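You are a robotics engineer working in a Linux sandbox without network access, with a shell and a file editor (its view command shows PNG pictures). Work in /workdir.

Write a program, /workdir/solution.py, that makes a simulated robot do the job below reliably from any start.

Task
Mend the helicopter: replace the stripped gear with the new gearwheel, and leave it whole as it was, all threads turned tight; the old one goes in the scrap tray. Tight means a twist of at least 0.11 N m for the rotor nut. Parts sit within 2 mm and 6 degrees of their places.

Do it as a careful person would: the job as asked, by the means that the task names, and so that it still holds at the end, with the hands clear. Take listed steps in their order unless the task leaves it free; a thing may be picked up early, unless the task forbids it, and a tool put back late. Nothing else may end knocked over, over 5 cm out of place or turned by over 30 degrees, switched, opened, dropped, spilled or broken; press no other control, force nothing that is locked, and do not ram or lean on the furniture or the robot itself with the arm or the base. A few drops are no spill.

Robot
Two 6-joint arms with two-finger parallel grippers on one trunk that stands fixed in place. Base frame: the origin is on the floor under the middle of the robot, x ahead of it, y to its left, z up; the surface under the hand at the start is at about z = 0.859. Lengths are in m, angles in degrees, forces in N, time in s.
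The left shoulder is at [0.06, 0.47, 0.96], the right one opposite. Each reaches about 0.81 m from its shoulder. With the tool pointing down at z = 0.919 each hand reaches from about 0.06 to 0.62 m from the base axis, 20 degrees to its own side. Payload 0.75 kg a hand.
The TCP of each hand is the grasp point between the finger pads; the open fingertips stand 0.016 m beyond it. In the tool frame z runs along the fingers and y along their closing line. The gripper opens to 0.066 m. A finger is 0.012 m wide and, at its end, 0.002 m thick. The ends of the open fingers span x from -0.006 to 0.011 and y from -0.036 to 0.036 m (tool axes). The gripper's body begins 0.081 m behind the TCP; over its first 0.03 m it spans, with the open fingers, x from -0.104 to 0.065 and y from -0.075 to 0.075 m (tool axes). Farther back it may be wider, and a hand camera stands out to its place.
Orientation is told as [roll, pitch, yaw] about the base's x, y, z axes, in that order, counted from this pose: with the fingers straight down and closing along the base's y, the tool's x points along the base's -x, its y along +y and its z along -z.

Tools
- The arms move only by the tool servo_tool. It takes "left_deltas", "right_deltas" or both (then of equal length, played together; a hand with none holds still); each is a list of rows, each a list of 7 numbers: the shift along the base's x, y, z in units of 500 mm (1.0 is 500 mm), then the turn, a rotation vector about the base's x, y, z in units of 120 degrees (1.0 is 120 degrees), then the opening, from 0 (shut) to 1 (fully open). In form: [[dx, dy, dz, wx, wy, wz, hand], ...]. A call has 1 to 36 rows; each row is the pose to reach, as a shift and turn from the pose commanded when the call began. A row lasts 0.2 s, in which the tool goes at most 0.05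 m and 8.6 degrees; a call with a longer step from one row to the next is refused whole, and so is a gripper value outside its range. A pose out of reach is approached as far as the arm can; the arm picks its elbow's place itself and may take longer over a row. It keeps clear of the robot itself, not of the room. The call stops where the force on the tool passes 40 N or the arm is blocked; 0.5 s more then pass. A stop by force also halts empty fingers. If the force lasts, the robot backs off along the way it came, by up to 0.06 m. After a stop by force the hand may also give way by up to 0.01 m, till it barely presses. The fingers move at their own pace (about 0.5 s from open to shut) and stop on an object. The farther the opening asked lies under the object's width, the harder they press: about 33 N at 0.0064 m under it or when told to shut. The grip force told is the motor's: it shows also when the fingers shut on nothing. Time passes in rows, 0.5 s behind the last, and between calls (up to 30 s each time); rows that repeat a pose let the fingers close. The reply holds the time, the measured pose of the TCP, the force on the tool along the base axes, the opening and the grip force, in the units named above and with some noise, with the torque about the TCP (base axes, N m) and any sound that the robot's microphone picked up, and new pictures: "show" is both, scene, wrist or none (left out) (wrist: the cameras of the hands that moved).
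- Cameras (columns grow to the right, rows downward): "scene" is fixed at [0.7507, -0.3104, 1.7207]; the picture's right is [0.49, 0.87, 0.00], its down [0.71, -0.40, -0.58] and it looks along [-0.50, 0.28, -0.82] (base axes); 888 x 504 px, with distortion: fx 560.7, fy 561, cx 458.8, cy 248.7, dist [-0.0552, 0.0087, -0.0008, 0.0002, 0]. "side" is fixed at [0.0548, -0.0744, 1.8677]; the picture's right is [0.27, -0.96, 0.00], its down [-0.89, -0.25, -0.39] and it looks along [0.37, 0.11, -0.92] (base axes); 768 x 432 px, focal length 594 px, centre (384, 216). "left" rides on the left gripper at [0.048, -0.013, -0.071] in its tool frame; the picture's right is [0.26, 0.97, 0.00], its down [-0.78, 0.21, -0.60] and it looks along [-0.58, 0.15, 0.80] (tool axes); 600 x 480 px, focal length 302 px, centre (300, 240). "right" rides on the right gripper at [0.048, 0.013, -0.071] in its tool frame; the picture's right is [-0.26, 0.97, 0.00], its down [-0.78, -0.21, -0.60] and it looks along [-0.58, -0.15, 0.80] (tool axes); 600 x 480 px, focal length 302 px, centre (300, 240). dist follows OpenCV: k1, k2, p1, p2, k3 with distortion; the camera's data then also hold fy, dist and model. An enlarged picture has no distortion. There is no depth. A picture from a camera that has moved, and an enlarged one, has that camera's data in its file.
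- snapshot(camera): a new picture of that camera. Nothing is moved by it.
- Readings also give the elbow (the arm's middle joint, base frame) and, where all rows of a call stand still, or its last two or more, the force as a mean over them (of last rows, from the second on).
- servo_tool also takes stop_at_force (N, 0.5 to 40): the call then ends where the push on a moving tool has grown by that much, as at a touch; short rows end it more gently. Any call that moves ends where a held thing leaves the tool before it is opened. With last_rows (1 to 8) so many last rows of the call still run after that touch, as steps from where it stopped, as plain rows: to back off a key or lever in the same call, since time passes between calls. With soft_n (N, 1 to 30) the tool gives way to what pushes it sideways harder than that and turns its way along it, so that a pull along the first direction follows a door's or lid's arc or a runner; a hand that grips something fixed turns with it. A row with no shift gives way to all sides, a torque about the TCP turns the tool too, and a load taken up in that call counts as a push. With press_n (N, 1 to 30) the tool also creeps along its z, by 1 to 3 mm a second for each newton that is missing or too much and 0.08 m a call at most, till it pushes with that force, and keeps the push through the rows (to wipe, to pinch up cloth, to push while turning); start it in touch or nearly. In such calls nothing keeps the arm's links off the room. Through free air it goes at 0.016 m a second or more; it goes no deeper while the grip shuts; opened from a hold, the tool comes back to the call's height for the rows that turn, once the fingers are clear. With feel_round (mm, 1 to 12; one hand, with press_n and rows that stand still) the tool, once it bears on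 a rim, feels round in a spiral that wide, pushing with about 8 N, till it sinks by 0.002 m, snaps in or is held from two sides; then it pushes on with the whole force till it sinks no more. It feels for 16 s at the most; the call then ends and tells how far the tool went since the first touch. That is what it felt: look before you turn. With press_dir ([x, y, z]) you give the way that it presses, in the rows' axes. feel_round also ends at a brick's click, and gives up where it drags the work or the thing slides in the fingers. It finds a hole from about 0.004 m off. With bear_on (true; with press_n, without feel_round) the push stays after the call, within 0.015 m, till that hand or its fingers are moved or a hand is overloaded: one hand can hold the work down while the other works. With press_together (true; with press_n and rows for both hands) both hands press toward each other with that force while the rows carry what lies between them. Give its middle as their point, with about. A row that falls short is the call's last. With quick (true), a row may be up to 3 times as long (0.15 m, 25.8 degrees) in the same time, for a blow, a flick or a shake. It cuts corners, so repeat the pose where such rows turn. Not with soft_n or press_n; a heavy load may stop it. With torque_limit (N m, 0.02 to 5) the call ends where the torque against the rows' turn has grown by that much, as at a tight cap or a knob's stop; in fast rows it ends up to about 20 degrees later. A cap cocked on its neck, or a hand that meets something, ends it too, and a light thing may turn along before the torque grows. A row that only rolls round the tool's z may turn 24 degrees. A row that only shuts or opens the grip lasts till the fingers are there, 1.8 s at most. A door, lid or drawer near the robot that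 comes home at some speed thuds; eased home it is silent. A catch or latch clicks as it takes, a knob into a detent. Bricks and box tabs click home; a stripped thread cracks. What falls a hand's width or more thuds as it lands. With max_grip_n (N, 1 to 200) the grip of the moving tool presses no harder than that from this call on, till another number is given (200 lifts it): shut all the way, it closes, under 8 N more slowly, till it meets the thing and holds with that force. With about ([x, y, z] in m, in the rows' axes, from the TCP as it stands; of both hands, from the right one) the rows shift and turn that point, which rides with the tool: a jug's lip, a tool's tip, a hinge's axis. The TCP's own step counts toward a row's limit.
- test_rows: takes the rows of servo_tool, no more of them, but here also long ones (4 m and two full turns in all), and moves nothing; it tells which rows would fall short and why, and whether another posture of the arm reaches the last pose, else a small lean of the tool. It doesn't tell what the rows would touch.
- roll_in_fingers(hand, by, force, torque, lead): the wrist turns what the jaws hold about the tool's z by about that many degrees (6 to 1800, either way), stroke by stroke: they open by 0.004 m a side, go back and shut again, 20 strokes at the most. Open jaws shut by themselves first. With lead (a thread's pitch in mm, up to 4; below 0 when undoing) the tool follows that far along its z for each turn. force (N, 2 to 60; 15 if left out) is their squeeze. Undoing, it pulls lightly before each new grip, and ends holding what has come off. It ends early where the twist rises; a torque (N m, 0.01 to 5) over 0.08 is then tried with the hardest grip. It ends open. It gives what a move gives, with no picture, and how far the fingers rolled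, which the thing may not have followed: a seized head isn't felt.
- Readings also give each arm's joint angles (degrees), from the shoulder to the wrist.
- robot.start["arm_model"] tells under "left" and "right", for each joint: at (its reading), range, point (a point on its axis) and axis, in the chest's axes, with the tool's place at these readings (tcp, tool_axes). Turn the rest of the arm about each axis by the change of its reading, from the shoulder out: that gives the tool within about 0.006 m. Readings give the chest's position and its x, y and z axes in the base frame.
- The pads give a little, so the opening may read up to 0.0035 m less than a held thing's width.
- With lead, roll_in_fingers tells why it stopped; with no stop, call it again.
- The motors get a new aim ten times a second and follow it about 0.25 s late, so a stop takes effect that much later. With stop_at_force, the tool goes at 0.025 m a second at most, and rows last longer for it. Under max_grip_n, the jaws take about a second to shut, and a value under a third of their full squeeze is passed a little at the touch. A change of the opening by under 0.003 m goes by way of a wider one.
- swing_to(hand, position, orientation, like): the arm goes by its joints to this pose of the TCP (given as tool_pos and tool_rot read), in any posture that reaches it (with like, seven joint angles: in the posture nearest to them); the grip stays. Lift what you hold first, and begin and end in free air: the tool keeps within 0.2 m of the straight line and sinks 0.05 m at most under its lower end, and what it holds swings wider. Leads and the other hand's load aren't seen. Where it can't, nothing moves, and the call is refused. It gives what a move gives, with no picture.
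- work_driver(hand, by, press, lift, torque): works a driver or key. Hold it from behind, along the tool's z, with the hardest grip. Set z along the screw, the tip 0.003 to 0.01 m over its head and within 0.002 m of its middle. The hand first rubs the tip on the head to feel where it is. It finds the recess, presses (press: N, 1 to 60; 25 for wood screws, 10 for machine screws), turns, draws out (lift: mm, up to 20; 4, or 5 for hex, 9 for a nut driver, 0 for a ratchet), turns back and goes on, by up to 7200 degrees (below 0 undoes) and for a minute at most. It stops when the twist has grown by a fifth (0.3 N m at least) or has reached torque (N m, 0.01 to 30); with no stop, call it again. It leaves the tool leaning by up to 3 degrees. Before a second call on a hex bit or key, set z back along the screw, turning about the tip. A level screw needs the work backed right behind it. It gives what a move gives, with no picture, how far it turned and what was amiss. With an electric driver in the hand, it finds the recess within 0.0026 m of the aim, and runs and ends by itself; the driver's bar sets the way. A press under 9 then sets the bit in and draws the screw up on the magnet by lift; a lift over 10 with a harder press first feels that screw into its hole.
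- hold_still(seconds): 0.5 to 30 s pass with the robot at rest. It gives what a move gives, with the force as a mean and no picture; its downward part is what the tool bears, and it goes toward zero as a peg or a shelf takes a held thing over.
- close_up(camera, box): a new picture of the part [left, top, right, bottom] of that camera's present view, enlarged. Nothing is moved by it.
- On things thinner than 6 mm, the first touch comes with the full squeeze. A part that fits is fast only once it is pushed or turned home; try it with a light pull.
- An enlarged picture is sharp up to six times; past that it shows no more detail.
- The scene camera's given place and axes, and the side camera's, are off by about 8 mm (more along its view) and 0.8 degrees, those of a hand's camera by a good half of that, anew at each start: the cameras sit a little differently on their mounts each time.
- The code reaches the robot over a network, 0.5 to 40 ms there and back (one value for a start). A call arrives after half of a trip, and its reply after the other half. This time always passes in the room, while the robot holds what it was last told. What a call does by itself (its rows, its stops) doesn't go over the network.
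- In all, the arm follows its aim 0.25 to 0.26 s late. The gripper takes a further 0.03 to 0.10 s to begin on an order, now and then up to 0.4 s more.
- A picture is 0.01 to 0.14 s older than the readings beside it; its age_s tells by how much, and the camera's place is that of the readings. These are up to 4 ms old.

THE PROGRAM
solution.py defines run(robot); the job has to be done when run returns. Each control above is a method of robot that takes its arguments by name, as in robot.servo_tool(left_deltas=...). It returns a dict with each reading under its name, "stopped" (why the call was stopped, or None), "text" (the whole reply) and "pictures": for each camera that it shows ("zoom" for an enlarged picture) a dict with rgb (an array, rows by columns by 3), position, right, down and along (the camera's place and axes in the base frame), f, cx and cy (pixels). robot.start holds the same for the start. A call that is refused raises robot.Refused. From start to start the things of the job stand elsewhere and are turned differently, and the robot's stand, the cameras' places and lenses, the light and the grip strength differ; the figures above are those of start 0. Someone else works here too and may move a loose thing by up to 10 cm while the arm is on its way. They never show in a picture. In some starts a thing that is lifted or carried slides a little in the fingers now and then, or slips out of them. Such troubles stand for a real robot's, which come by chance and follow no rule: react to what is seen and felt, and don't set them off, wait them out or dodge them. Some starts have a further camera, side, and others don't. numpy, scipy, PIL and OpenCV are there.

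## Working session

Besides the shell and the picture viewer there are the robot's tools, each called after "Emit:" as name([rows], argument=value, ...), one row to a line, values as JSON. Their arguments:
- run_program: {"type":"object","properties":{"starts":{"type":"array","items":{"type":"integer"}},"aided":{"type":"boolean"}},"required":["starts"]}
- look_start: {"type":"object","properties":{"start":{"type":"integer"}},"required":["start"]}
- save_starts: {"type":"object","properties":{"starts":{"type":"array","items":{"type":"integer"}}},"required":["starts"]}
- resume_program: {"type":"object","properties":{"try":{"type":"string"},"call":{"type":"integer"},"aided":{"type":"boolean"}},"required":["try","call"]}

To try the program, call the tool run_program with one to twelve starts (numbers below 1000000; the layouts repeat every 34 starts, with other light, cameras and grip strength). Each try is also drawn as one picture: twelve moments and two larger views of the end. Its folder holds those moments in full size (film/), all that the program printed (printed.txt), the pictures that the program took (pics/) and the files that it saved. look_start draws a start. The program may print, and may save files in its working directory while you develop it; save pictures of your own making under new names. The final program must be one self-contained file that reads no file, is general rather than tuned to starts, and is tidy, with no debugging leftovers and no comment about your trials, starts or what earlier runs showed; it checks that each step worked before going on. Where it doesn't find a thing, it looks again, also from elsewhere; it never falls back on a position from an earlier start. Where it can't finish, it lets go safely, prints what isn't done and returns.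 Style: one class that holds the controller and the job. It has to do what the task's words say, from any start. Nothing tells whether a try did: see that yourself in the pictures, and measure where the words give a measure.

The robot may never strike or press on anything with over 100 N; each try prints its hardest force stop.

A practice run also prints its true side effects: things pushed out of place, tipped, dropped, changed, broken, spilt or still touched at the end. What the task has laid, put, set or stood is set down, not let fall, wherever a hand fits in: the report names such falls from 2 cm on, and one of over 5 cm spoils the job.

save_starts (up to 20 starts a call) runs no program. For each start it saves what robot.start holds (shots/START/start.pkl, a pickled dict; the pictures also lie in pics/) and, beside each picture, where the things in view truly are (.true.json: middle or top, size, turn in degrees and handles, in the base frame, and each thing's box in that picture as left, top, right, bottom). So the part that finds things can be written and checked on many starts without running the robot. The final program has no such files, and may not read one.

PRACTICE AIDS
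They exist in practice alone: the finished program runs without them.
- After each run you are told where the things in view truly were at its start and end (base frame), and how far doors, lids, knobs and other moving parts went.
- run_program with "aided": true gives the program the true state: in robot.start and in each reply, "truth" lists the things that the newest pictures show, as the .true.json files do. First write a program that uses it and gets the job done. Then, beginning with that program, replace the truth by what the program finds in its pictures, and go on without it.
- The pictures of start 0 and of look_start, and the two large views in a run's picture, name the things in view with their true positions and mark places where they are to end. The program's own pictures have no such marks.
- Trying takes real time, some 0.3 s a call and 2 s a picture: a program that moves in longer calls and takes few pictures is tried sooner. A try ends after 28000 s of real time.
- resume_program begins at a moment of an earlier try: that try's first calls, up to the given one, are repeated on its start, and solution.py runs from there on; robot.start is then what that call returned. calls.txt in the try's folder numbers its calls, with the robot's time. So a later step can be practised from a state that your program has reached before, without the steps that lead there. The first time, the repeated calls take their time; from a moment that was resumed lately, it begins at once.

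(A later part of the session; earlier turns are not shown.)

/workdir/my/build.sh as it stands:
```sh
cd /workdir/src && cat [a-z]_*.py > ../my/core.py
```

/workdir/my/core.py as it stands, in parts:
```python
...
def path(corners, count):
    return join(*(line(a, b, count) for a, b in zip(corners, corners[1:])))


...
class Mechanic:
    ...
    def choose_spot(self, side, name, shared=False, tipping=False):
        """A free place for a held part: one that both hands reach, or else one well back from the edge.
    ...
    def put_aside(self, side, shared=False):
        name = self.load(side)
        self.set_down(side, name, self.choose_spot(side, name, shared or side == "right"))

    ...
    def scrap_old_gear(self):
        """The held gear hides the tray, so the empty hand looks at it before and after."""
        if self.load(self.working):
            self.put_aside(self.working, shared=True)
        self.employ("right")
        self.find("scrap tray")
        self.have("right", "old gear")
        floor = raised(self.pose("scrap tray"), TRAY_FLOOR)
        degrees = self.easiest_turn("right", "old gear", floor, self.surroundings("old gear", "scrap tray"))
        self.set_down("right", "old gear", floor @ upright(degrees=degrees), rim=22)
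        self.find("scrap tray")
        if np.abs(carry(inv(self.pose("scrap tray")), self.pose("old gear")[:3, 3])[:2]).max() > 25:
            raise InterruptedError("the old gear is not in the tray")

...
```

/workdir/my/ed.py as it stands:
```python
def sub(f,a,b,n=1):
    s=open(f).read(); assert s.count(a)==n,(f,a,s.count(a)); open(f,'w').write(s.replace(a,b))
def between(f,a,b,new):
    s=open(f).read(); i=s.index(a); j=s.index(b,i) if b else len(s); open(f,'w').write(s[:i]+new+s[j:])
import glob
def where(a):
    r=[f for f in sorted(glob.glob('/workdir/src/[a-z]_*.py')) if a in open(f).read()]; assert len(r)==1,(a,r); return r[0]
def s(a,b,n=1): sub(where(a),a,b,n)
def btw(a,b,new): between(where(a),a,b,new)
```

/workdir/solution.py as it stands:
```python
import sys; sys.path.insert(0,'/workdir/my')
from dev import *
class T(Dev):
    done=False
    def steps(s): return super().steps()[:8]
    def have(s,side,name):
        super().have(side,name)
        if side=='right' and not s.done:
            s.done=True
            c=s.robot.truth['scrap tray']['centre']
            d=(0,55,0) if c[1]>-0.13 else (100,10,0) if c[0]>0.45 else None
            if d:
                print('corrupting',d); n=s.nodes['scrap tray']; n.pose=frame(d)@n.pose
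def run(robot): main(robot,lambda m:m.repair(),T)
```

Emit:
run_program(starts=[262,251,255,264], aided=true)

```text
start 262: the program ran to its end; ended at 528 s after 297 calls; force stops 0; side effects: none; picture: runs/042_start262/film.png
truly, at the start (base frame, m): gearwheel middle [0.337, 0.309, 0.876], turned 45.0 degrees; bearing bridge middle [0.448, 0.12, 0.945], turned -90.0 degrees; swashplate middle [0.448, 0.12, 0.961], turned -90.0 degrees; rotor head middle [0.448, 0.12, 0.985], turned -90.0 degrees; rotor nut middle [0.448, 0.12, 1.006], turned -90.0 degrees; stripped gear middle [0.448, 0.12, 0.928], turned -90.0 degrees; scrap tray top [0.413, -0.265, 0.872], turned -90.0 degrees; model helicopter middle [0.448, 0.042, 0.938], turned -90.0 degrees; scrap tray middle [0.413, -0.265, 0.881], turned -90.0 degrees; nut driver middle [0.605, 0.27, 0.877], turned 180.0 degrees
truly, at the end (base frame, m): gearwheel middle [0.337, 0.309, 0.876], turned 45.0 degrees; bearing bridge middle [0.469, 0.7, 0.875], turned 1.0 degrees; swashplate middle [0.512, 0.537, 0.877], turned -1.0 degrees; rotor head middle [0.447, 0.467, 0.883], turned -90.0 degrees; rotor nut middle [0.529, 0.357, 0.874], turned 18.0 degrees; stripped gear middle [0.419, -0.267, 0.88], turned -150.0 degrees; scrap tray top [0.413, -0.265, 0.872], turned -90.0 degrees; white battery plug middle [0.607, 0.56, 0.872], turned 179.0 degrees; scrap tray middle [0.413, -0.265, 0.881], turned -90.0 degrees
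truly, parts that move: pitch stick turns from 0 (shut) to 27 (open) degrees: -0 at the start, -0 to -0 on the way, -0 at the end; roll gimbal turns from 0 (shut) to 25 (open) degrees: 0 at the start, 0 to 0 on the way, 0 at the end; tape measure hook slides from 0 (shut) to 50 (open) mm: -0 at the start, -0 to -0 on the way, -0 at the end; rear left motor turns from 0 (shut) to 360 (open) degrees: -0 at the start, -0 to -0 on the way, -0 at the end; temperature dial turns from 0 (shut) to 240 (open) degrees: 0 at the start, 0 to 0 on the way, 0 at the end; throttle stick turns from -27 (shut) to 27 (open) degrees: -27 at the start, -27 to -27 on the way, -27 at the end; transmitter power switch turns from -12 (shut) to 12 (open) degrees: -12 at the start, -12 to -12 on the way, -12 at the end; stop button slides from 0 (shut) to 2 (open) mm: -0 at the start, -0 to -0 on the way, -0 at the end
The helicopter is mended.

start 251: the program ran to its end; ended at 535 s after 295 calls; force stops 0; side effects: none; picture: runs/042_start251/film.png
truly, at the start (base frame, m): gearwheel middle [0.302, 0.259, 0.876], turned 5.0 degrees; bearing bridge middle [0.398, 0.07, 0.945], turned -90.0 degrees; swashplate middle [0.398, 0.07, 0.961], turned -90.0 degrees; rotor head middle [0.398, 0.07, 0.985], turned -90.0 degrees; rotor nut middle [0.398, 0.07, 1.006], turned -90.0 degrees; stripped gear middle [0.398, 0.07, 0.928], turned -90.0 degrees; scrap tray top [0.363, -0.315, 0.872], turned -90.0 degrees; model helicopter middle [0.398, -0.008, 0.938], turned -90.0 degrees; nut driver middle [0.555, 0.22, 0.877], turned 180.0 degrees; scrap tray middle [0.363, -0.315, 0.881], turned -90.0 degrees; brass wool ball middle [0.57, -0.09, 0.888], turned -90.0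 degrees; speed controller board middle [0.59, 0.09, 0.882], turned -90.0 degrees; flight battery middle [0.615, 0.291, 0.883], turned 91.0 degrees; soldering iron stand middle [0.635, -0.09, 0.889], turned -90.0 degrees
truly, at the end (base frame, m): gearwheel middle [0.302, 0.259, 0.876], turned 5.0 degrees; bearing bridge middle [0.499, 0.522, 0.875], turned 90.0 degrees; swashplate middle [0.517, 0.384, 0.877], turned 0.0 degrees; rotor head middle [0.39, 0.422, 0.883], turned -89.0 degrees; rotor nut middle [0.488, 0.306, 0.874], turned 17.0 degrees; stripped gear middle [0.363, -0.316, 0.88], turned -150.0 degrees; scrap tray top [0.363, -0.315, 0.872], turned -90.0 degrees; scrap tray middle [0.363, -0.315, 0.881], turned -90.0 degrees; white battery minus lead middle [0.559, 0.583, 0.872]; white battery plug middle [0.557, 0.51, 0.872], turned 179.0 degrees; white battery plus lead middle [0.566, 0.583, 0.872]; flight battery middle [0.558, 0.679, 0.883], turned -91.0 degrees; blue battery plug middle [0.61, 0.46, 0.872], turned 1.0 degrees; orange battery minus lead middle [0.629, 0.623, 0.872]; orange battery plug middle [0.631, 0.55, 0.872], turned -178.0 degrees; tape measure middle [0.504, 0.854, 0.881], turned -114.0 degrees
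truly, parts that move: pitch stick turns from 0 (shut) to 27 (open) degrees: -0 at the start, -0 to -0 on the way, -0 at the end; roll gimbal turns from 0 (shut) to 25 (open) degrees: 0 at the start, 0 to 0 on the way, 0 at the end; tape measure hook slides from 0 (shut) to 50 (open) mm: -0 at the start, -0 to -0 on the way, -0 at the end; rear left motor turns from 0 (shut) to 360 (open) degrees: -0 at the start, -0 to -0 on the way, -0 at the end; temperature dial turns from 0 (shut) to 240 (open) degrees: 0 at the start, 0 to 0 on the way, 0 at the end; throttle stick turns from -27 (shut) to 27 (open) degrees: -27 at the start, -27 to -27 on the way, -27 at the end; transmitter power switch turns from -12 (shut) to 12 (open) degrees: -12 at the start, -12 to -12 on the way, -12 at the end; yaw gimbal turns from 0 (shut) to 25 (open) degrees: 0 at the start, 0 to 0 on the way, 0 at the end
The helicopter is mended.

start 255: the program ran to its end; ended at 563 s after 308 calls; force stops 0; side effects: heli gear old is still touched; picture: runs/042_start255/film.png
truly, at the start (base frame, m): gearwheel middle [0.42, 0.48, 0.876], turned -146.0 degrees; bearing bridge middle [0.448, 0.27, 0.945], turned -90.0 degrees; swashplate middle [0.448, 0.27, 0.961], turned -90.0 degrees; rotor head middle [0.448, 0.27, 0.985], turned -90.0 degrees; rotor nut middle [0.448, 0.27, 1.006], turned -90.0 degrees; stripped gear middle [0.448, 0.27, 0.928], turned -90.0 degrees; scrap tray top [0.413, -0.115, 0.872], turned -90.0 degrees; model helicopter middle [0.448, 0.192, 0.938], turned -90.0 degrees; nut driver middle [0.605, 0.42, 0.877], turned 180.0 degrees; speed controller board middle [0.64, 0.29, 0.882], turned -90.0 degrees; flight battery middle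 [0.665, 0.491, 0.883], turned 91.0 degrees
truly, at the end (base frame, m): gearwheel middle [0.42, 0.48, 0.876], turned -146.0 degrees; bearing bridge middle [0.371, 0.1, 0.875], turned -91.0 degrees; swashplate middle [0.392, 0.568, 0.877], turned -1.0 degrees; rotor head middle [0.463, 0.723, 0.883], turned 89.0 degrees; rotor nut middle [0.52, 0.524, 0.874], turned 22.0 degrees; stripped gear middle [0.301, -0.579, 1.129], turned -30.0 degrees; scrap tray top [0.414, -0.115, 0.872], turned -90.0 degrees; model helicopter middle [0.442, 0.192, 0.938], turned -91.0 degrees; nut driver middle [0.605, 0.42, 0.877], turned 180.0 degrees
truly, parts that move: temperature dial turns from 0 (shut) to 240 (open) degrees: 0 at the start, 0 to 0 on the way, 0 at the end; pitch stick turns from 0 (shut) to 27 (open) degrees: -0 at the start, -0 to -0 on the way, -0 at the end; tape measure hook slides from 0 (shut) to 50 (open) mm: -0 at the start, -0 to -0 on the way, -0 at the end; throttle stick turns from -27 (shut) to 27 (open) degrees: -27 at the start, -27 to -27 on the way, -27 at the end; soldering station switch turns from -12 (shut) to 12 (open) degrees: -12 at the start, -12 to -12 on the way, -12 at the end; transmitter power switch turns from -12 (shut) to 12 (open) degrees: -12 at the start, -12 to -12 on the way, -12 at the end; yaw gimbal turns from 0 (shut) to 25 (open) degrees: 0 at the start, 0 to 0 on the way, 0 at the end; roll gimbal turns from 0 (shut) to 25 (open) degrees: 0 at the start, 0 to 0 on the way, 0 at the end
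233 SLIP old gear g 6.5 height 111 on mast [ -76. -277.] moved (tool x,y) [-3. -4.] ([0.363, -0.017, 0.876], 0)
Trying again: the old gear slipped out of the fingers.
corrupting (0, 55, 0)
Trying again: something is in the way of the old gear.
Stopped: there is no free place for the old gear. Not done: put the old gear in the scrap tray.
The right hand is not clear: there is no free place for the old gear.

start 264: the program ran to its end; ended at 722 s after 372 calls; force stops 0; side effects: none; picture: runs/042_start264/film.png
truly, at the start (base frame, m): gearwheel middle [0.437, 0.431, 0.876], turned -93.0 degrees; bearing bridge middle [0.498, 0.22, 0.945], turned -90.0 degrees; swashplate middle [0.498, 0.22, 0.961], turned -90.0 degrees; rotor head middle [0.498, 0.22, 0.985], turned -90.0 degrees; rotor nut middle [0.498, 0.22, 1.006], turned -90.0 degrees; stripped gear middle [0.498, 0.22, 0.928], turned -90.0 degrees; scrap tray top [0.463, -0.165, 0.872], turned -90.0 degrees; model helicopter middle [0.498, 0.142, 0.938], turned -90.0 degrees; scrap tray middle [0.463, -0.165, 0.881], turned -90.0 degrees
truly, at the end (base frame, m): gearwheel middle [0.437, 0.431, 0.876], turned -93.0 degrees; bearing bridge middle [0.395, 0.303, 0.875], turned -86.0 degrees; swashplate middle [0.414, 0.132, 0.877], turned 4.0 degrees; rotor head middle [0.478, 0.669, 0.883], turned 93.0 degrees; rotor nut middle [0.55, 0.49, 0.874], turned 70.0 degrees; stripped gear middle [0.461, -0.165, 0.88], turned -90.0 degrees; scrap tray top [0.463, -0.165, 0.872], turned -90.0 degrees
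truly, parts that move: pitch stick turns from 0 (shut) to 27 (open) degrees: -0 at the start, -0 to -0 on the way, -0 at the end; tape measure hook slides from 0 (shut) to 50 (open) mm: -0 at the start, -0 to -0 on the way, -0 at the end; temperature dial turns from 0 (shut) to 240 (open) degrees: 0 at the start, 0 to 0 on the way, 0 at the end; roll gimbal turns from 0 (shut) to 25 (open) degrees: 0 at the start, 0 to 0 on the way, 0 at the end; throttle stick turns from -27 (shut) to 27 (open) degrees: -27 at the start, -27 to -27 on the way, -27 at the end; transmitter power switch turns from -12 (shut) to 12 (open) degrees: -12 at the start, -12 to -12 on the way, -12 at the end; yaw gimbal turns from 0 (shut) to 25 (open) degrees: 0 at the start, 0 to 0 on the way, 0 at the end; soldering station switch turns from -12 (shut) to 12 (open) degrees: -12 at the start, -12 to -12 on the way, -12 at the end
corrupting (100, 10, 0)
Trying again: the old gear is not in the tray.
The helicopter is mended.
```

```bash
cd /workdir; python3 - <<'E'
import sys; sys.path.insert(0,'my')
from ed import *
s('self.choose_spot(side, name, shared or side == "right")','self.choose_spot(side, name, shared)')
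s('self.put_aside(self.working, shared=True)','self.put_aside(self.working, shared=self.working == "left")')
E
bash my/build.sh; grep -n "put_aside" my/core.py; sed -i "s/d=(0,55,0) if c\[1\]>-0.13 else (100,10,0) if c\[0\]>0.45 else None/d=(0,55,0) if c[1]>-0.13 else (55,0,0) if c[0]>0.45 else (0,50,0)/" solution.py; grep -n "d=(0" solution.py; grep "scrap tray" runs/042_start2{62,51,64}/trace.txt | grep see | cut -c1-170
```

```text
959:            self.put_aside(self.working)
1638:    def put_aside(self, side, shared=False):
1647:        self.put_aside(side, shared)
1674:            self.put_aside(side)
1692:        self.put_aside("left", shared=name == "old gear")
1697:            self.put_aside(self.working, shared=self.working == "left")
1737:                self.put_aside("left")
1765:                self.put_aside("left")
1830:            self.put_aside(side)
11:            d=(0,55,0) if c[1]>-0.13 else (55,0,0) if c[0]>0.45 else (0,50,0)
runs/042_start262/trace.txt:267   see#59 scrap tray in None True [0.59] [ 410.2 -269.9  867.1] h -0.4 t 0.0 [0.413, -0.265, 0.881] -90.0 0
runs/042_start262/trace.txt:269   see#60 scrap tray in None True [0.62] [ 410.3 -269.4  867.1] h -0.6 t 0.0 [0.413, -0.265, 0.881] -90.0 0
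runs/042_start262/trace.txt:293   see#67 scrap tray in None True [0.57] [ 411.6 -269.5  866.4] h -0.6 t 0.0 [0.413, -0.265, 0.881] -90.0 0
runs/042_start262/trace.txt:295   see#68 scrap tray in None True [0.62] [ 411.6 -269.5  866.4] h -0.8 t 0.0 [0.413, -0.265, 0.881] -90.0 0
runs/042_start251/trace.txt:265   see#59 scrap tray in None True [0.62] [ 367.7 -317.3  868. ] h -0.1 t 0.0 [0.363, -0.315, 0.881] -90.0 0
runs/042_start251/trace.txt:267   see#60 scrap tray in None True [0.65] [ 366.8 -317.1  868. ] h 0.2 t 0.0 [0.363, -0.315, 0.881] -90.0 0
runs/042_start251/trace.txt:291   see#67 scrap tray in None True [0.62] [ 367.4 -316.8  868.3] h 0.1 t 0.0 [0.363, -0.315, 0.881] -90.0 0
runs/042_start251/trace.txt:293   see#68 scrap tray in None True [0.65] [ 366.8 -316.4  868.4] h 0.2 t 0.0 [0.363, -0.315, 0.881] -90.0 0
runs/042_start264/trace.txt:310   see#79 scrap tray in None True [0.63] [ 461.7 -167.3  868. ] h 0.3 t 0.0 [0.463, -0.165, 0.881] -90.0 0
runs/042_start264/trace.txt:312   see#80 scrap tray in None True [0.64] [ 461.  -166.9  868. ] h 0.3 t 0.0 [0.463, -0.165, 0.881] -90.0 0
runs/042_start264/trace.txt:336   see#87 scrap tray in None True [0.05, 0.18, 0.59] [ 462.7 -166.2  869.8] h 0.4 t 0.0 [0.463, -0.165, 0.881] -90.0 0
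runs/042_start264/trace.txt:338   see#88 scrap tray in None True [0.63] [ 462.1 -166.   870. ] h 0.4 t 0.0 [0.463, -0.165, 0.881] -90.0 0
runs/042_start264/trace.txt:340   see#89 scrap tray in None True [0.62] [ 462.2 -166.1  869.9] h 0.3 t 0.0 [0.463, -0.165, 0.881] -90.0 0
runs/042_start264/trace.txt:342   see#90 scrap tray in None True [0.61] [ 461.5 -165.6  869.9] h 0.4 t 0.0 [0.463, -0.165, 0.881] -90.0 0
runs/042_start264/trace.txt:368   see#97 scrap tray in None True [0.62] [ 462.6 -165.1  870.4] h 0.4 t 0.0 [0.463, -0.165, 0.881] -90.0 0
runs/042_start264/trace.txt:370   see#98 scrap tray in None True [0.63] [ 462.2 -164.8  870.4] h 0.4 t 0.0 [0.463, -0.165, 0.881] -90.0 0
```

Emit:
run_program(starts=[255,251], aided=true)

```text
start 255: the program ran to its end; ended at 667 s after 355 calls; force stops 0; side effects: heli gear old on the floor; heli gear old was dropped, not set down; picture: runs/043_start255/film.png
truly, at the start (base frame, m): gearwheel middle [0.42, 0.48, 0.876], turned -146.0 degrees; bearing bridge middle [0.448, 0.27, 0.945], turned -90.0 degrees; swashplate middle [0.448, 0.27, 0.961], turned -90.0 degrees; rotor head middle [0.448, 0.27, 0.985], turned -90.0 degrees; rotor nut middle [0.448, 0.27, 1.006], turned -90.0 degrees; stripped gear middle [0.448, 0.27, 0.928], turned -90.0 degrees; scrap tray top [0.413, -0.115, 0.872], turned -90.0 degrees; model helicopter middle [0.448, 0.192, 0.938], turned -90.0 degrees; nut driver middle [0.605, 0.42, 0.877], turned 180.0 degrees; speed controller board middle [0.64, 0.29, 0.882], turned -90.0 degrees; flight battery middle [0.665, 0.491, 0.883], turned 91.0 degrees
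truly, at the end (base frame, m): gearwheel middle [0.42, 0.48, 0.876], turned -146.0 degrees; bearing bridge middle [0.359, 0.345, 0.875], turned -91.0 degrees; swashplate middle [0.38, 0.165, 0.877], turned -1.0 degrees; rotor head middle [0.453, 0.723, 0.883], turned 86.0 degrees; rotor nut middle [0.511, 0.525, 0.874], turned 21.0 degrees; stripped gear middle [0.448, -0.269, 0.008], turned -31.0 degrees; scrap tray top [0.413, -0.115, 0.872], turned -90.0 degrees; model helicopter middle [0.442, 0.19, 0.938], turned -91.0 degrees; nut driver middle [0.605, 0.42, 0.877], turned 180.0 degrees
truly, parts that move: temperature dial turns from 0 (shut) to 240 (open) degrees: 0 at the start, 0 to 0 on the way, 0 at the end; pitch stick turns from 0 (shut) to 27 (open) degrees: -0 at the start, -0 to -0 on the way, -0 at the end; tape measure hook slides from 0 (shut) to 50 (open) mm: -0 at the start, -0 to -0 on the way, -0 at the end; throttle stick turns from -27 (shut) to 27 (open) degrees: -27 at the start, -27 to -27 on the way, -27 at the end; soldering station switch turns from -12 (shut) to 12 (open) degrees: -12 at the start, -12 to -12 on the way, -12 at the end; transmitter power switch turns from -12 (shut) to 12 (open) degrees: -12 at the start, -12 to -12 on the way, -12 at the end; yaw gimbal turns from 0 (shut) to 25 (open) degrees: 0 at the start, 0 to 0 on the way, 0 at the end; roll gimbal turns from 0 (shut) to 25 (open) degrees: 0 at the start, 0 to 0 on the way, 0 at the end
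corrupting (0, 55, 0)
Trying again: something is in the way of the old gear.
Stopped: the old gear is nowhere to be seen. Not done: put the old gear in the scrap tray.

start 251: the program ran to its end; ended at 639 s after 342 calls; force stops 0; side effects: none; picture: runs/043_start251/film.png
truly, at the start (base frame, m): gearwheel middle [0.302, 0.259, 0.876], turned 5.0 degrees; bearing bridge middle [0.398, 0.07, 0.945], turned -90.0 degrees; swashplate middle [0.398, 0.07, 0.961], turned -90.0 degrees; rotor head middle [0.398, 0.07, 0.985], turned -90.0 degrees; rotor nut middle [0.398, 0.07, 1.006], turned -90.0 degrees; stripped gear middle [0.398, 0.07, 0.928], turned -90.0 degrees; scrap tray top [0.363, -0.315, 0.872], turned -90.0 degrees; model helicopter middle [0.398, -0.008, 0.938], turned -90.0 degrees; nut driver middle [0.555, 0.22, 0.877], turned 180.0 degrees; scrap tray middle [0.363, -0.315, 0.881], turned -90.0 degrees; brass wool ball middle [0.57, -0.09, 0.888], turned -90.0 degrees; speed controller board middle [0.59, 0.09, 0.882], turned -90.0 degrees; flight battery middle [0.615, 0.291, 0.883], turned 91.0 degrees; soldering iron stand middle [0.635, -0.09, 0.889], turned -90.0 degrees
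truly, at the end (base frame, m): gearwheel middle [0.302, 0.259, 0.876], turned 5.0 degrees; bearing bridge middle [0.5, 0.506, 0.875], turned 91.0 degrees; swashplate middle [0.518, 0.386, 0.877], turned 1.0 degrees; rotor head middle [0.382, 0.414, 0.883], turned -89.0 degrees; rotor nut middle [0.497, 0.314, 0.874], turned 24.0 degrees; stripped gear middle [0.361, -0.337, 0.88], turned -152.0 degrees; scrap tray top [0.36, -0.34, 0.872], turned -92.0 degrees; scrap tray middle [0.36, -0.34, 0.881], turned -92.0 degrees; white battery minus lead middle [0.559, 0.583, 0.872]; white battery plug middle [0.557, 0.51, 0.872], turned 179.0 degrees; white battery plus lead middle [0.566, 0.583, 0.872]; flight battery middle [0.558, 0.679, 0.883], turned -91.0 degrees; blue battery plug middle [0.61, 0.46, 0.872], turned 1.0 degrees; orange battery plug middle [0.631, 0.55, 0.872], turned -178.0 degrees; orange battery minus lead middle [0.629, 0.623, 0.872]; tape measure middle [0.504, 0.854, 0.881], turned -114.0 degrees
truly, parts that move: pitch stick turns from 0 (shut) to 27 (open) degrees: -0 at the start, -0 to -0 on the way, -0 at the end; roll gimbal turns from 0 (shut) to 25 (open) degrees: 0 at the start, 0 to 0 on the way, 0 at the end; tape measure hook slides from 0 (shut) to 50 (open) mm: -0 at the start, -0 to -0 on the way, -0 at the end; rear left motor turns from 0 (shut) to 360 (open) degrees: -0 at the start, -0 to -0 on the way, -0 at the end; temperature dial turns from 0 (shut) to 240 (open) degrees: 0 at the start, 0 to 0 on the way, 0 at the end; throttle stick turns from -27 (shut) to 27 (open) degrees: -27 at the start, -27 to -27 on the way, -27 at the end; transmitter power switch turns from -12 (shut) to 12 (open) degrees: -12 at the start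, -12 to -12 on the way, -12 at the end; yaw gimbal turns from 0 (shut) to 25 (open) degrees: 0 at the start, 0 to 0 on the way, 0 at the end
corrupting (0, 50, 0)
Trying again: something is in the way of the old gear.
Trying again: the old gear was not where it had been.
The helicopter is mended.
```

```bash
cd /workdir; ls; ls src my; wc -l src/*.py; cat solution.py; grep -n "spot" runs/043_start255/trace.txt | head
```

```text
my
pics
runs
shots
solution.py
src
start0
my:
F1.pkl
__pycache__
ba.py
ba0.py
baretest.py
base.py
boss.py
boss2.py
build.sh
calls.py
coltest.py
core.py
core_v3.py
core_v4.py
core_v5.py
core_v6.py
dev.py
dims.py
drift.py
dry.py
e1.py
e2.py
ed.py
fing0.py
flip.py
kin.py
linktest.py
m.png
m1.png
m2.png
model0.py
mont.py
mstat.py
ortho.py
plot.py
pm.py
pv.py
reach.py
rp.py
sab.py
sag.npy
sagfit.py
scantest.py
shove.py
src_v1
src_v2
src_v3
src_v4
src_v5
stiff.py
t1.py
t2.py
t3.py
t4.py
t5.py
t6.py
tips.py
top.py
vis.py

src:
a_geometry.py
b_shapes.py
c_models.py
d_pictures.py
e_class.py
f_finding.py
g_moving.py
h_handling.py
i_job.py
  173 src/a_geometry.py
   91 src/b_shapes.py
  144 src/c_models.py
   73 src/d_pictures.py
  310 src/e_class.py
  234 src/f_finding.py
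  193 src/g_moving.py
  366 src/h_handling.py
  293 src/i_job.py
 1877 total
import sys; sys.path.insert(0,'/workdir/my')
from dev import *
class T(Dev):
    done=False
    def steps(s): return super().steps()[:8]
    def have(s,side,name):
        super().have(side,name)
        if side=='right' and not s.done:
            s.done=True
            c=s.robot.truth['scrap tray']['centre']
            d=(0,55,0) if c[1]>-0.13 else (55,0,0) if c[0]>0.45 else (0,50,0)
            if d:
                print('corrupting',d); n=s.nodes['scrap tray']; n.pose=frame(d)@n.pose
def run(robot): main(robot,lambda m:m.repair(),T)
65:149 spot ('left', 'nut', False) [ 63. 257.] -121
81:174 spot ('left', 'rotor head', False) [  5. 454.] 179
97:198 spot ('left', 'swashplate', False) [ -65. -105.] 89
113:219 spot ('left', 'bridge', False) [-86.  74.] -1
129:240 spot ('left', 'old gear', True) [ -76. -259.] -1
152:282 spot ('right', 'old gear', False) [  -7. -561.] -2
```

```bash
cd /workdir; sed -n 1,420p my/core.py
```

```text
"""Replace the stripped main gear of a model helicopter.

Lengths are in mm and angles in radians, except where a name says degrees.
"""
from itertools import product
from types import SimpleNamespace

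import cv2
import numpy as np
from numpy.linalg import inv, norm, solve
from scipy.spatial import ConvexHull
from scipy.spatial.transform import Rotation


# ---------------------------------------------------------------- poses

DOWN = np.diag([-1.0, 1.0, -1.0])
ZENITH = np.array([0.0, 0.0, 1e4])


def unit(v):
    return v / np.maximum(norm(v, axis=-1, keepdims=True), 1e-12)


def turn(vector):
    return cv2.Rodrigues(np.array(vector, float))[0]


def frame(place=(0, 0, 0), axes=np.eye(3)):
    pose = np.eye(4)
    pose[:3, :3], pose[:3, 3] = axes, place
    return pose


def upright(place=(0, 0, 0), degrees=0.0):
    return frame(place, turn([0, 0, np.radians(degrees)]))


def pointing_down(place, degrees=0.0, lean=0.0):
    """A tool pose; lean tips the fingers the way that the hand camera looks."""
    return upright(place, degrees) @ frame(axes=turn([0, -np.radians(lean), 0]) @ DOWN)


def tipped(degrees, old=0.0, new=0.0):
    """A turn about the x axis that brings the point at height old to height new."""
    return frame((0, 0, new), turn([np.radians(degrees), 0, 0])) @ frame((0, 0, -old))


def carry(pose, points):
    return np.asarray(points, float) @ pose[:3, :3].T + pose[:3, 3]


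def twist(step):
    return frame(step[:3], turn(step[3:]))


def gap(goal, pose):
    """Shift and rotation vector, along the base axes, from pose to goal."""
    rotation = Rotation.from_matrix(goal[:3, :3] @ pose[:3, :3].T)
    return np.r_[goal[:3, 3] - pose[:3, 3], rotation.as_rotvec()]


def moved(pose, step):
    return frame(pose[:3, 3] + step[:3], turn(step[3:]) @ pose[:3, :3])


def raised(pose, height):
    return frame((0, 0, height)) @ pose


def adjoint(pose):
    axes = pose[:3, :3]
    return np.block([[axes, np.cross(pose[:3, 3], axes.T).T], [np.zeros((3, 3)), axes]])


def polar(radius, degrees):
    return carry(upright(degrees=degrees), (radius, 0, 0))


def heading(pose):
    return np.degrees(np.arctan2(-pose[0, 1], pose[1, 1]))


def tilt(pose):
    return np.degrees(np.arccos(np.clip(pose[2, 2], -1, 1)))


def wrap(degrees, period=360.0):
    return (degrees + period / 2) % period - period / 2


def spread(mm, degrees):
    return np.r_[np.broadcast_to(mm, 3), np.radians(np.broadcast_to(degrees, 3))]


# ---------------------------------------------------------------- arms

JOINTS = [0, 1, 3, 4, 5, 6]
STIFFNESS = np.array([43.0, 265.0, 227.0, 10.0, 37.0, 10.4])  # N m a radian


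def make_arm(start, side):
    model = start["arm_model"][side]
    chest = frame(np.array(start["chest position"]) * 1e3, np.array(start["chest axes"]).T)
    axes = Rotation.from_matrix(np.array(model["tool_axes"]).T).as_matrix()
    points = carry(chest, np.array(model["point"])[JOINTS] * 1e3)
    home = chest @ frame(np.array(model["tcp"]) * 1e3, axes)
    shoulder, elbow, wrist = points[[1, 2, 4]]
    return SimpleNamespace(
        at=np.radians(model["at"])[JOINTS], points=points, home=home,
        axes=unit(np.array(model["axis"])[JOINTS] @ chest[:3, :3].T),
        shoulder=shoulder, span=0.989 * (norm(elbow - shoulder) + norm(wrist - elbow)),
        hand=norm(home[:3, 3] - wrist), joints=None, aim=None, width=None, opening=1.0,
        offset=np.zeros(6), trim=np.zeros(6), way=np.zeros(6), astray=False)


def forward(arm, joints):
    """The tool's pose, and each joint's screw about the base origin."""
    pose, axes, points = np.eye(4), [], []
    for axis, point, angle in zip(arm.axes, arm.points, joints - arm.at):
        axes.append(pose[:3, :3] @ axis)
        points.append(carry(pose, point))
        rotation = turn(axis * angle)
        pose = pose @ frame(point - rotation @ point, rotation)
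    return pose @ arm.home, np.hstack([np.cross(points, axes), axes]).T


def backward(arm, goal, joints):
    """The joint angles, near the given ones, that come closest to the goal."""
    scale = np.array([1, 1, 1, 200, 200, 200.0])
    for _ in range(40):
        pose, screws = forward(arm, joints)
        error = gap(goal, pose) * scale
        if np.abs(error).max() < 0.005:
            break
        slope = adjoint(frame(-pose[:3, 3])) @ screws * scale[:, None]
        step = solve(slope.T @ slope + 4 * np.eye(6), slope.T @ error)
        joints = joints + step * min(1, 0.3 / np.abs(step).max())
        joints[2] = max(joints[2], np.radians(8))
    return joints


def aim_for(arm, joints):
    """The pose to command so that, for all their sag and friction, the joints read these angles."""
    wrist = carry(forward(arm, joints)[0], (0, 0, -arm.hand))
    lever = norm((wrist - arm.shoulder)[:2]) / 400
    sag = np.radians([0.04, 1.25 * lever - 0.36, 0.6, 0, 0, 0]) + arm.trim
    friction = np.radians([0.22, 0.12 + 0.55 * lever, 0.5, 0.18, 0.2, 0.38])
    return forward(arm, joints - sag + friction * arm.way)[0]


def azimuth(arm, place):
    x, y = place[:2] - arm.shoulder[:2]
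    return np.degrees(np.arctan2(y, x))


def wrist_roll(arm, pose):
    """Degrees by which a tool pose is turned out of the arm's own plane."""
    return wrap(heading(pose) - azimuth(arm, pose[:3, 3]))


def headroom(arm, pose):
    """How far the tool could rise from a pose before the arm is stretched out."""
    wrist = carry(pose, (0, 0, -arm.hand)) - arm.shoulder
    return np.sqrt(max(arm.span ** 2 - wrist[:2] @ wrist[:2], 0)) - wrist[2]


def overbend(arm, pose):
    """The turn that a tool pose needs so that the wrist does not bend to its stop."""
    reach = carry(pose, (0, 0, -arm.hand)) - arm.shoulder
    forearm = turn(unit(np.cross((0, 0, 1), reach)) * np.arccos(min(norm(reach) / arm.span, 1))) @ unit(reach)
    excess = np.arccos(forearm @ pose[:3, 2]) - np.radians(121)
    return np.r_[0, 0, 0, unit(np.cross(pose[:3, 2], forearm)) * max(excess, 0)]

# ---------------------------------------------------------------- shapes

def piece(points=(), along=(0, 0, 1), bulge=0.0, solids=()):
    """Samples of visible edges, and the convex solids that hide what lies behind them.

    A sample with a bulge lies on the axis of a round rod and stands for its outline.
    """
    points = np.array(points, float).reshape(-1, 3)
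    return SimpleNamespace(
        points=points, along=unit(np.broadcast_to(np.array(along, float), points.shape)),
        bulge=np.broadcast_to(bulge, len(points)), solids=list(solids))


def join(*pieces):
    return piece(np.vstack([p.points for p in pieces]), np.vstack([p.along for p in pieces]),
                 np.concatenate([p.bulge for p in pieces]), sum((p.solids for p in pieces), []))


def line(a, b, count, bulge=0.0):
    a, b = np.array(a, float), np.array(b, float)
    return piece(a + (np.arange(count)[:, None] + 0.5) / count * (b - a), b - a, bulge)


def path(corners, count):
    return join(*(line(a, b, count) for a, b in zip(corners, corners[1:])))


def rod(a, b, radius, count):
    return join(line(a, b, count, radius), line(a, b, count, -radius))


def ring(z, radius, count, x=0.0, y=0.0):
    angle = (np.arange(count) + 0.5) * 2 * np.pi / count
    c, s = np.cos(angle), np.sin(angle)
    return piece(np.c_[x + radius * c, y + radius * s, z + 0 * c], np.c_[-s, c, 0 * c])


def ball(centre, radius):
    return join(*(rod(centre - way, centre + way, radius, 1) for way in ring(0, 0.1, 10).points[:5]))


def solid(corners):
    corners = np.array(corners, float)
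    faces = ConvexHull(corners).equations
    faces = faces[np.unique(faces.round(4), axis=0, return_index=True)[1]]
    return piece(solids=[SimpleNamespace(corners=corners, faces=faces)])


def box(xs, ys, zs):
    return solid([(x, y, z) for x in xs for y in ys for z in zs])


def drum(low, high, radius, x=0.0, y=0.0):
    return solid(np.vstack([ring(z, radius, 16, x, y).points for z in (low, high)]))


def disc(low, high, radius, count):
    return join(ring(low, radius, count), ring(high, radius, count), drum(low, high, radius))


def posed(shape, pose):
    return join(piece(carry(pose, shape.points), shape.along @ pose[:3, :3].T, shape.bulge),
                *(solid(carry(pose, body.corners)) for body in shape.solids))


def bulk(shape):
    """Points that together span the shape."""
    return np.vstack([shape.points] + [body.corners for body in shape.solids])


def outline(shape, eye):
    sight = eye - shape.points
    sight -= shape.along * (sight * shape.along).sum(1, keepdims=True)
    near = np.clip(np.abs(shape.bulge) / np.maximum(norm(sight, axis=1), 1e-6), 0, 1)
    sight = unit(sight)
    aside = np.cross(shape.along, sight) * (shape.bulge * np.sqrt(1 - near ** 2))[:, None]
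    return shape.points + aside + sight * (np.abs(shape.bulge) * near)[:, None]


def hidden(shape, points, eye, skin):
    """Which points lie behind the shape's solids, shrunk by skin."""
    result = np.zeros(len(points), bool)
    for faces in (body.faces for body in shape.solids):
        slope = (eye - points) @ faces[:, :3].T
        slope[np.abs(slope) < 1e-9] = 1e-9
        cross = -(points @ faces[:, :3].T + faces[:, 3] + skin) / slope
        enter = np.where(slope < 0, cross, 0).max(1, initial=0)
        result |= enter < np.where(slope > 0, cross, 1).min(1, initial=1)
    return result


MAST_TOP, PIN_TOP, THREAD_TOP, THREAD_FOOT, TRAY_FLOOR = 141.0, 80.0, 137.5, 132.0, 4.0


def finger_shape(side):
    """One finger in the tool's axes, its pad at y = 0."""
    far, near, back = (-1.14, 0, 16), (8.7, 0, 16), (8.7, side * 1.7, 16)
    far_root, back_root = (-15.1, side * 3.8, -24), (16.8, side * 19.2, -24)
    return join(
        line(far, near, 6), line(far, far_root, 14), line(back, back_root, 14),
        solid([far, near, back, (-1.14, side * 1.7, 16), far_root, back_root,
               (16.8, side * 3.8, -24), (-15.1, side * 19.2, -24)]),
        solid([(x, side * y, -24) for x in (-15.1, 16.8) for y in (3.8, 19.2)]
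              + [(x, side * y, -60) for x in (-20, 22) for y in (4, 34)]))


def body_shape():
    """The airframe: the origin is on the bench under the mast, the nose along +y."""
    canopy = [(0, 62, 64), (10, 62, 61), (18, 62, 53), (20, 62, 43), (10, 62, 25), (0, 80, 64),
              (12, 80, 60), (22, 80, 43), (10, 80, 22), (12, 115, 38), (0, 131, 33)]
    flank = [(62, 21), (62, 52), (-64, 52), (-64, 36), (-40, 21)]
    pieces = [
        rod((0, -70, 42.2), (0, -240, 42.2), 4.1, 16), box((-2.8, 2.8), (-240, -64), (39.4, 45)),
        box((-16, 4), (-280, -235), (15, 90)),
        rod((0, 0, 54), (0, 0, 131), 2.95, 12), ring(MAST_TOP, 2, 8), drum(52, MAST_TOP, 2.8),
        line((-13.8, -63.9, 52), (13.8, -63.9, 52), 5), ring(60, 4.2, 10, 0, 37),
        solid([(x, y, z) for x in (-14, 14) for y, z in flank]),
        solid([(s * x, y, z) for s in (1, -1) for x, y, z in canopy])]
    for s in (1, -1):
        pieces += [
            rod((s * 40, -55, 2.5), (s * 40, 68, 2.5), 2.5, 14),
            line((s * 13.8, -63.9, 52), (s * 13.8, 60, 52), 14),
            line((s * 13.8, -40, 20.7), (s * 13.8, 60, 20.7), 10),
            line((s * 13.8, -63.9, 36), (s * 13.8, -40, 20.7), 3),
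            rod((0, s * 52, 54), (0, s * 52, 68), 4.5, 3), drum(52, 70, 4.5, 0, s * 52),
            ring(70, 4.5, 10, 0, s * 52), ring(PIN_TOP, 2.2, 6, 0, s * 52),
            path([(s * x, 62.5, z) for x, z in [(0, 64.4), (10.4, 61.4), (18.2, 52.8), (20.5, 43)]], 3),
            path([(s * x, 80, z) for x, z in [(0, 63.7), (10.9, 60.7), (19, 52)]], 3)]
        for y in (-32.3, 45.6):
            pieces += [rod((s * 17, y, 22.2), (s * 29, y, 19.9), 2, 2),
                       rod((s * 31, y, 19), (s * 38, y, 10.3), 2, 2)]
    return join(*pieces)


def gear_shape():
    holes = [ring(7.2, 4.45, 8, x, y) for x, y, _ in ring(0, 20.4, 6).points]
    return join(ring(0, 31.7, 30), ring(7.2, 31.7, 30), drum(0, 7.2, 30.5),
                disc(7.2, 17, 9.9, 16), ring(17, 3.3, 8), *holes)


def bridge_shape():
    pieces = [box((-10, 10), (-58, 58), (0, 4.8)), disc(4.8, 14, 10, 16), ring(14, 3.35, 8)]
    for s in (1, -1):
        pieces += [line((s * 10, -54, z), (s * 10, 54, z), 14) for z in (0, 4.8)]
        pieces += [path([(x, s * y, 4.8) for x, y in [(-10, 56.2), (-6.2, 60.1), (6.2, 60.1), (10, 56.2)]], 2),
                   ring(4.8, 2.8, 6, 0, s * 52.1)]
    return join(*pieces)


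def swashplate_shape():
    links = [join(ball(end, 2.2), rod(end * (0.81, 0.81, 1), end * (0.9, 0.9, 1), 1.0, 2))
             for end in ring(6.8, 20.9, 6).points[::2]]
    return join(disc(2.4, 10.8, 16.8, 24), ring(16, 13, 20), drum(12.5, 16, 13),
                ring(18, 8, 14), drum(16, 18, 8), ring(18, 3.35, 8), *links)


def head_shape():
    blade = [(6.5, 34), (-4, 34), (-15.5, 60), (-15.5, 168), (0, 176), (6.5, 172)]
    pieces = [rod((0, 0, 1), (0, 0, 16), 8.9, 4), disc(0, 30, 8.9, 16), ring(30, 3.35, 8)]
    for s in (1, -1):
        grip = [(4.7, 10), (4.7, 35.7), (-4.7, 35.7), (-4.7, 10)]
        paddle = [(53.9, 9.35), (77.8, 9.35), (77.8, -9.35), (53.9, -9.35), (53.9, 9.35)]
        pieces += [
            path([(x, s * y, 26.1) for x, y in grip], 4), box((-4.7, 4.7), (s * 5, s * 35.7), (18, 26.1)),
            path([(s * x, y, 9.4) for x, y in paddle], 4), box((s * 54, s * 78), (-9.4, 9.4), (6.8, 9.4)),
            solid([(s * x, s * y, z) for z in (21, 23) for x, y in blade])]
        pieces += [line((x, s * 10, 18), (x, s * 34, 18), 4) for x in (4.7, -4.7)]
        pieces += [line((s * x, s * 62, 22.2), (s * x, s * 160, 22.2), 10) for x in (6.5, -15.45)]
        pieces += [line((s * 6.5, s * y, 23.2), (-s * 15.45, s * y, 23.2), 4) for y in (150.6, 160.8)]
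    return join(*pieces)


def nut_shape():
    return join(disc(4.6, 13, 12.65, 24), ring(13, 3.4, 10), rod((0, 0, 5), (0, 0, 12), 12.65, 2),
                disc(0, 4.6, 6.7, 14), ring(0, 3.4, 10), rod((0, 0, 0), (0, 0, 4.6), 6.7, 2))


def tray_shape():
    wall = join(line((55, -44, 26), (55, 44, 26), 10), line((52, -44, 26), (52, 44, 26), 10),
                line((55, -44, 0), (55, 44, 0), 6), box((52, 55), (-52, 52), (0, 26)))
    return join(*(posed(wall, upright(degrees=degrees)) for degrees in (0, 90, 180, 270)))


def room_for_hand(points, width):
    """How far points, given in the tool's axes, keep from the sides of the fingers, the gripper and its camera."""
    x, y, z = points.T
    up = np.clip(16 - z, 0, 76)
    # x from, x to, half breadth, lowest z
    sections = [(-4 - 0.35 * up, 12 + 0.2 * up, width / 2 + 4.5 + 0.44 * up, 16),
                (-30, 30, 75, -76), (-104, 65, 50, -81), (25, 88, 42, -52)]
    return min(np.max([back - x, x - front, np.abs(y) - half], axis=0)[z < bottom + 6].min(initial=25)
               for back, front, half, bottom in sections)


def thing(shape, colour, paint, period, **more):
    """paint: points that show the colour; period: degrees of turn after which it looks the same."""
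    more.setdefault("top", ring(bulk(shape)[:, 2].max(), 4, 12).points)
    return SimpleNamespace(shape=shape, bulk=bulk(shape), colour=colour, paint=paint, period=period, **more)


def gear(colour):
    return thing(gear_shape(), colour, ring(7.2, 13.5, 12).points, 60,
                 seat=52, grip=9.5, across=20, square=False, leans=(0, 10, 20, 30), top=ring(7.2, 25, 24).points)


def nut_lying(quarters, middle, period, grip):
    """The nut tipped over by quarter turns; middle is the height of its knurled rim's centre."""
    return thing(posed(nut_shape(), tipped(90 * quarters, 8.8, middle)), "red", ring(middle + 3, 4, 8).points, period,
                 seat=132, grip=grip, across=25, square=quarters == 1, leans=(0,), quarters=quarters, middle=middle)


NUTS = (nut_lying(0, 8.8, 20, 2.5), nut_lying(1, 12.65, 360, 3.3), nut_lying(2, 4.2, 20, 0.8))

# seat: the height of a part's foot on the mast; grip: that of the fingertips over its foot;
# across: its width there; square: the jaws must close along its x; leans: how the hand may lean;
# top: where a fingertip can press on it without tipping it.
THINGS = {
    "helicopter": thing(body_shape(), "yellow", line((-9, 71, 63), (9, 71, 63), 5).points, 360),
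    "scrap tray": thing(tray_shape(), "red", ring(26, 25, 8).points, 90),
    "old gear": gear("yellow"),
    "new gear": gear("plain"),
    "bridge": thing(bridge_shape(), "plain", line((0, -48, 5), (0, 48, 5), 8).points, 180,
                    seat=70, grip=3.0, across=20, square=True, leans=(0, 10, 20), top=[(0, -45, 5), (0, 45, 5)]),
    "swashplate": thing(swashplate_shape(), "blue", ring(10.8, 15.3, 12).points, 120,
                        seat=84, grip=3.5, across=33.6, square=True, leans=(0, 10, 20)),
    "rotor head": thing(head_shape(), "blue", [(0, y, 26.1) for y in (-25, -20, -15, 15, 20, 25)], 180,
                        seat=102, grip=14, across=18, square=True, leans=(0, 10)),
    "nut": NUTS[0],
}
FINGERS = {f"{side} finger {s}": SimpleNamespace(shape=finger_shape(s)) for side in ("left", "right") for s in (1, -1)}
FINGERTIP, FINGER_HEEL = np.array([3.0, 0.0, 16.0]), np.array([8.7, 0.0, 16.0])
STACK = ("old gear", "bridge", "swashplate", "rotor head", "nut")
UNDER_NUT = ("new gear", *STACK[1:-1])
PARTS = ("new gear", *STACK)

# ---------------------------------------------------------------- pictures

def camera_pose(picture):
    axes = np.array([picture["right"], picture["down"], picture["along"]]).T
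    return frame(np.array(picture["position"]) * 1e3, Rotation.from_matrix(axes).as_matrix())


def make_view(picture, camera):
    rgb, f = picture["rgb"], picture["f"]
    centre = np.array([picture["cx"], picture["cy"]]) - 0.5
    if picture.get("dist") is not None:
```

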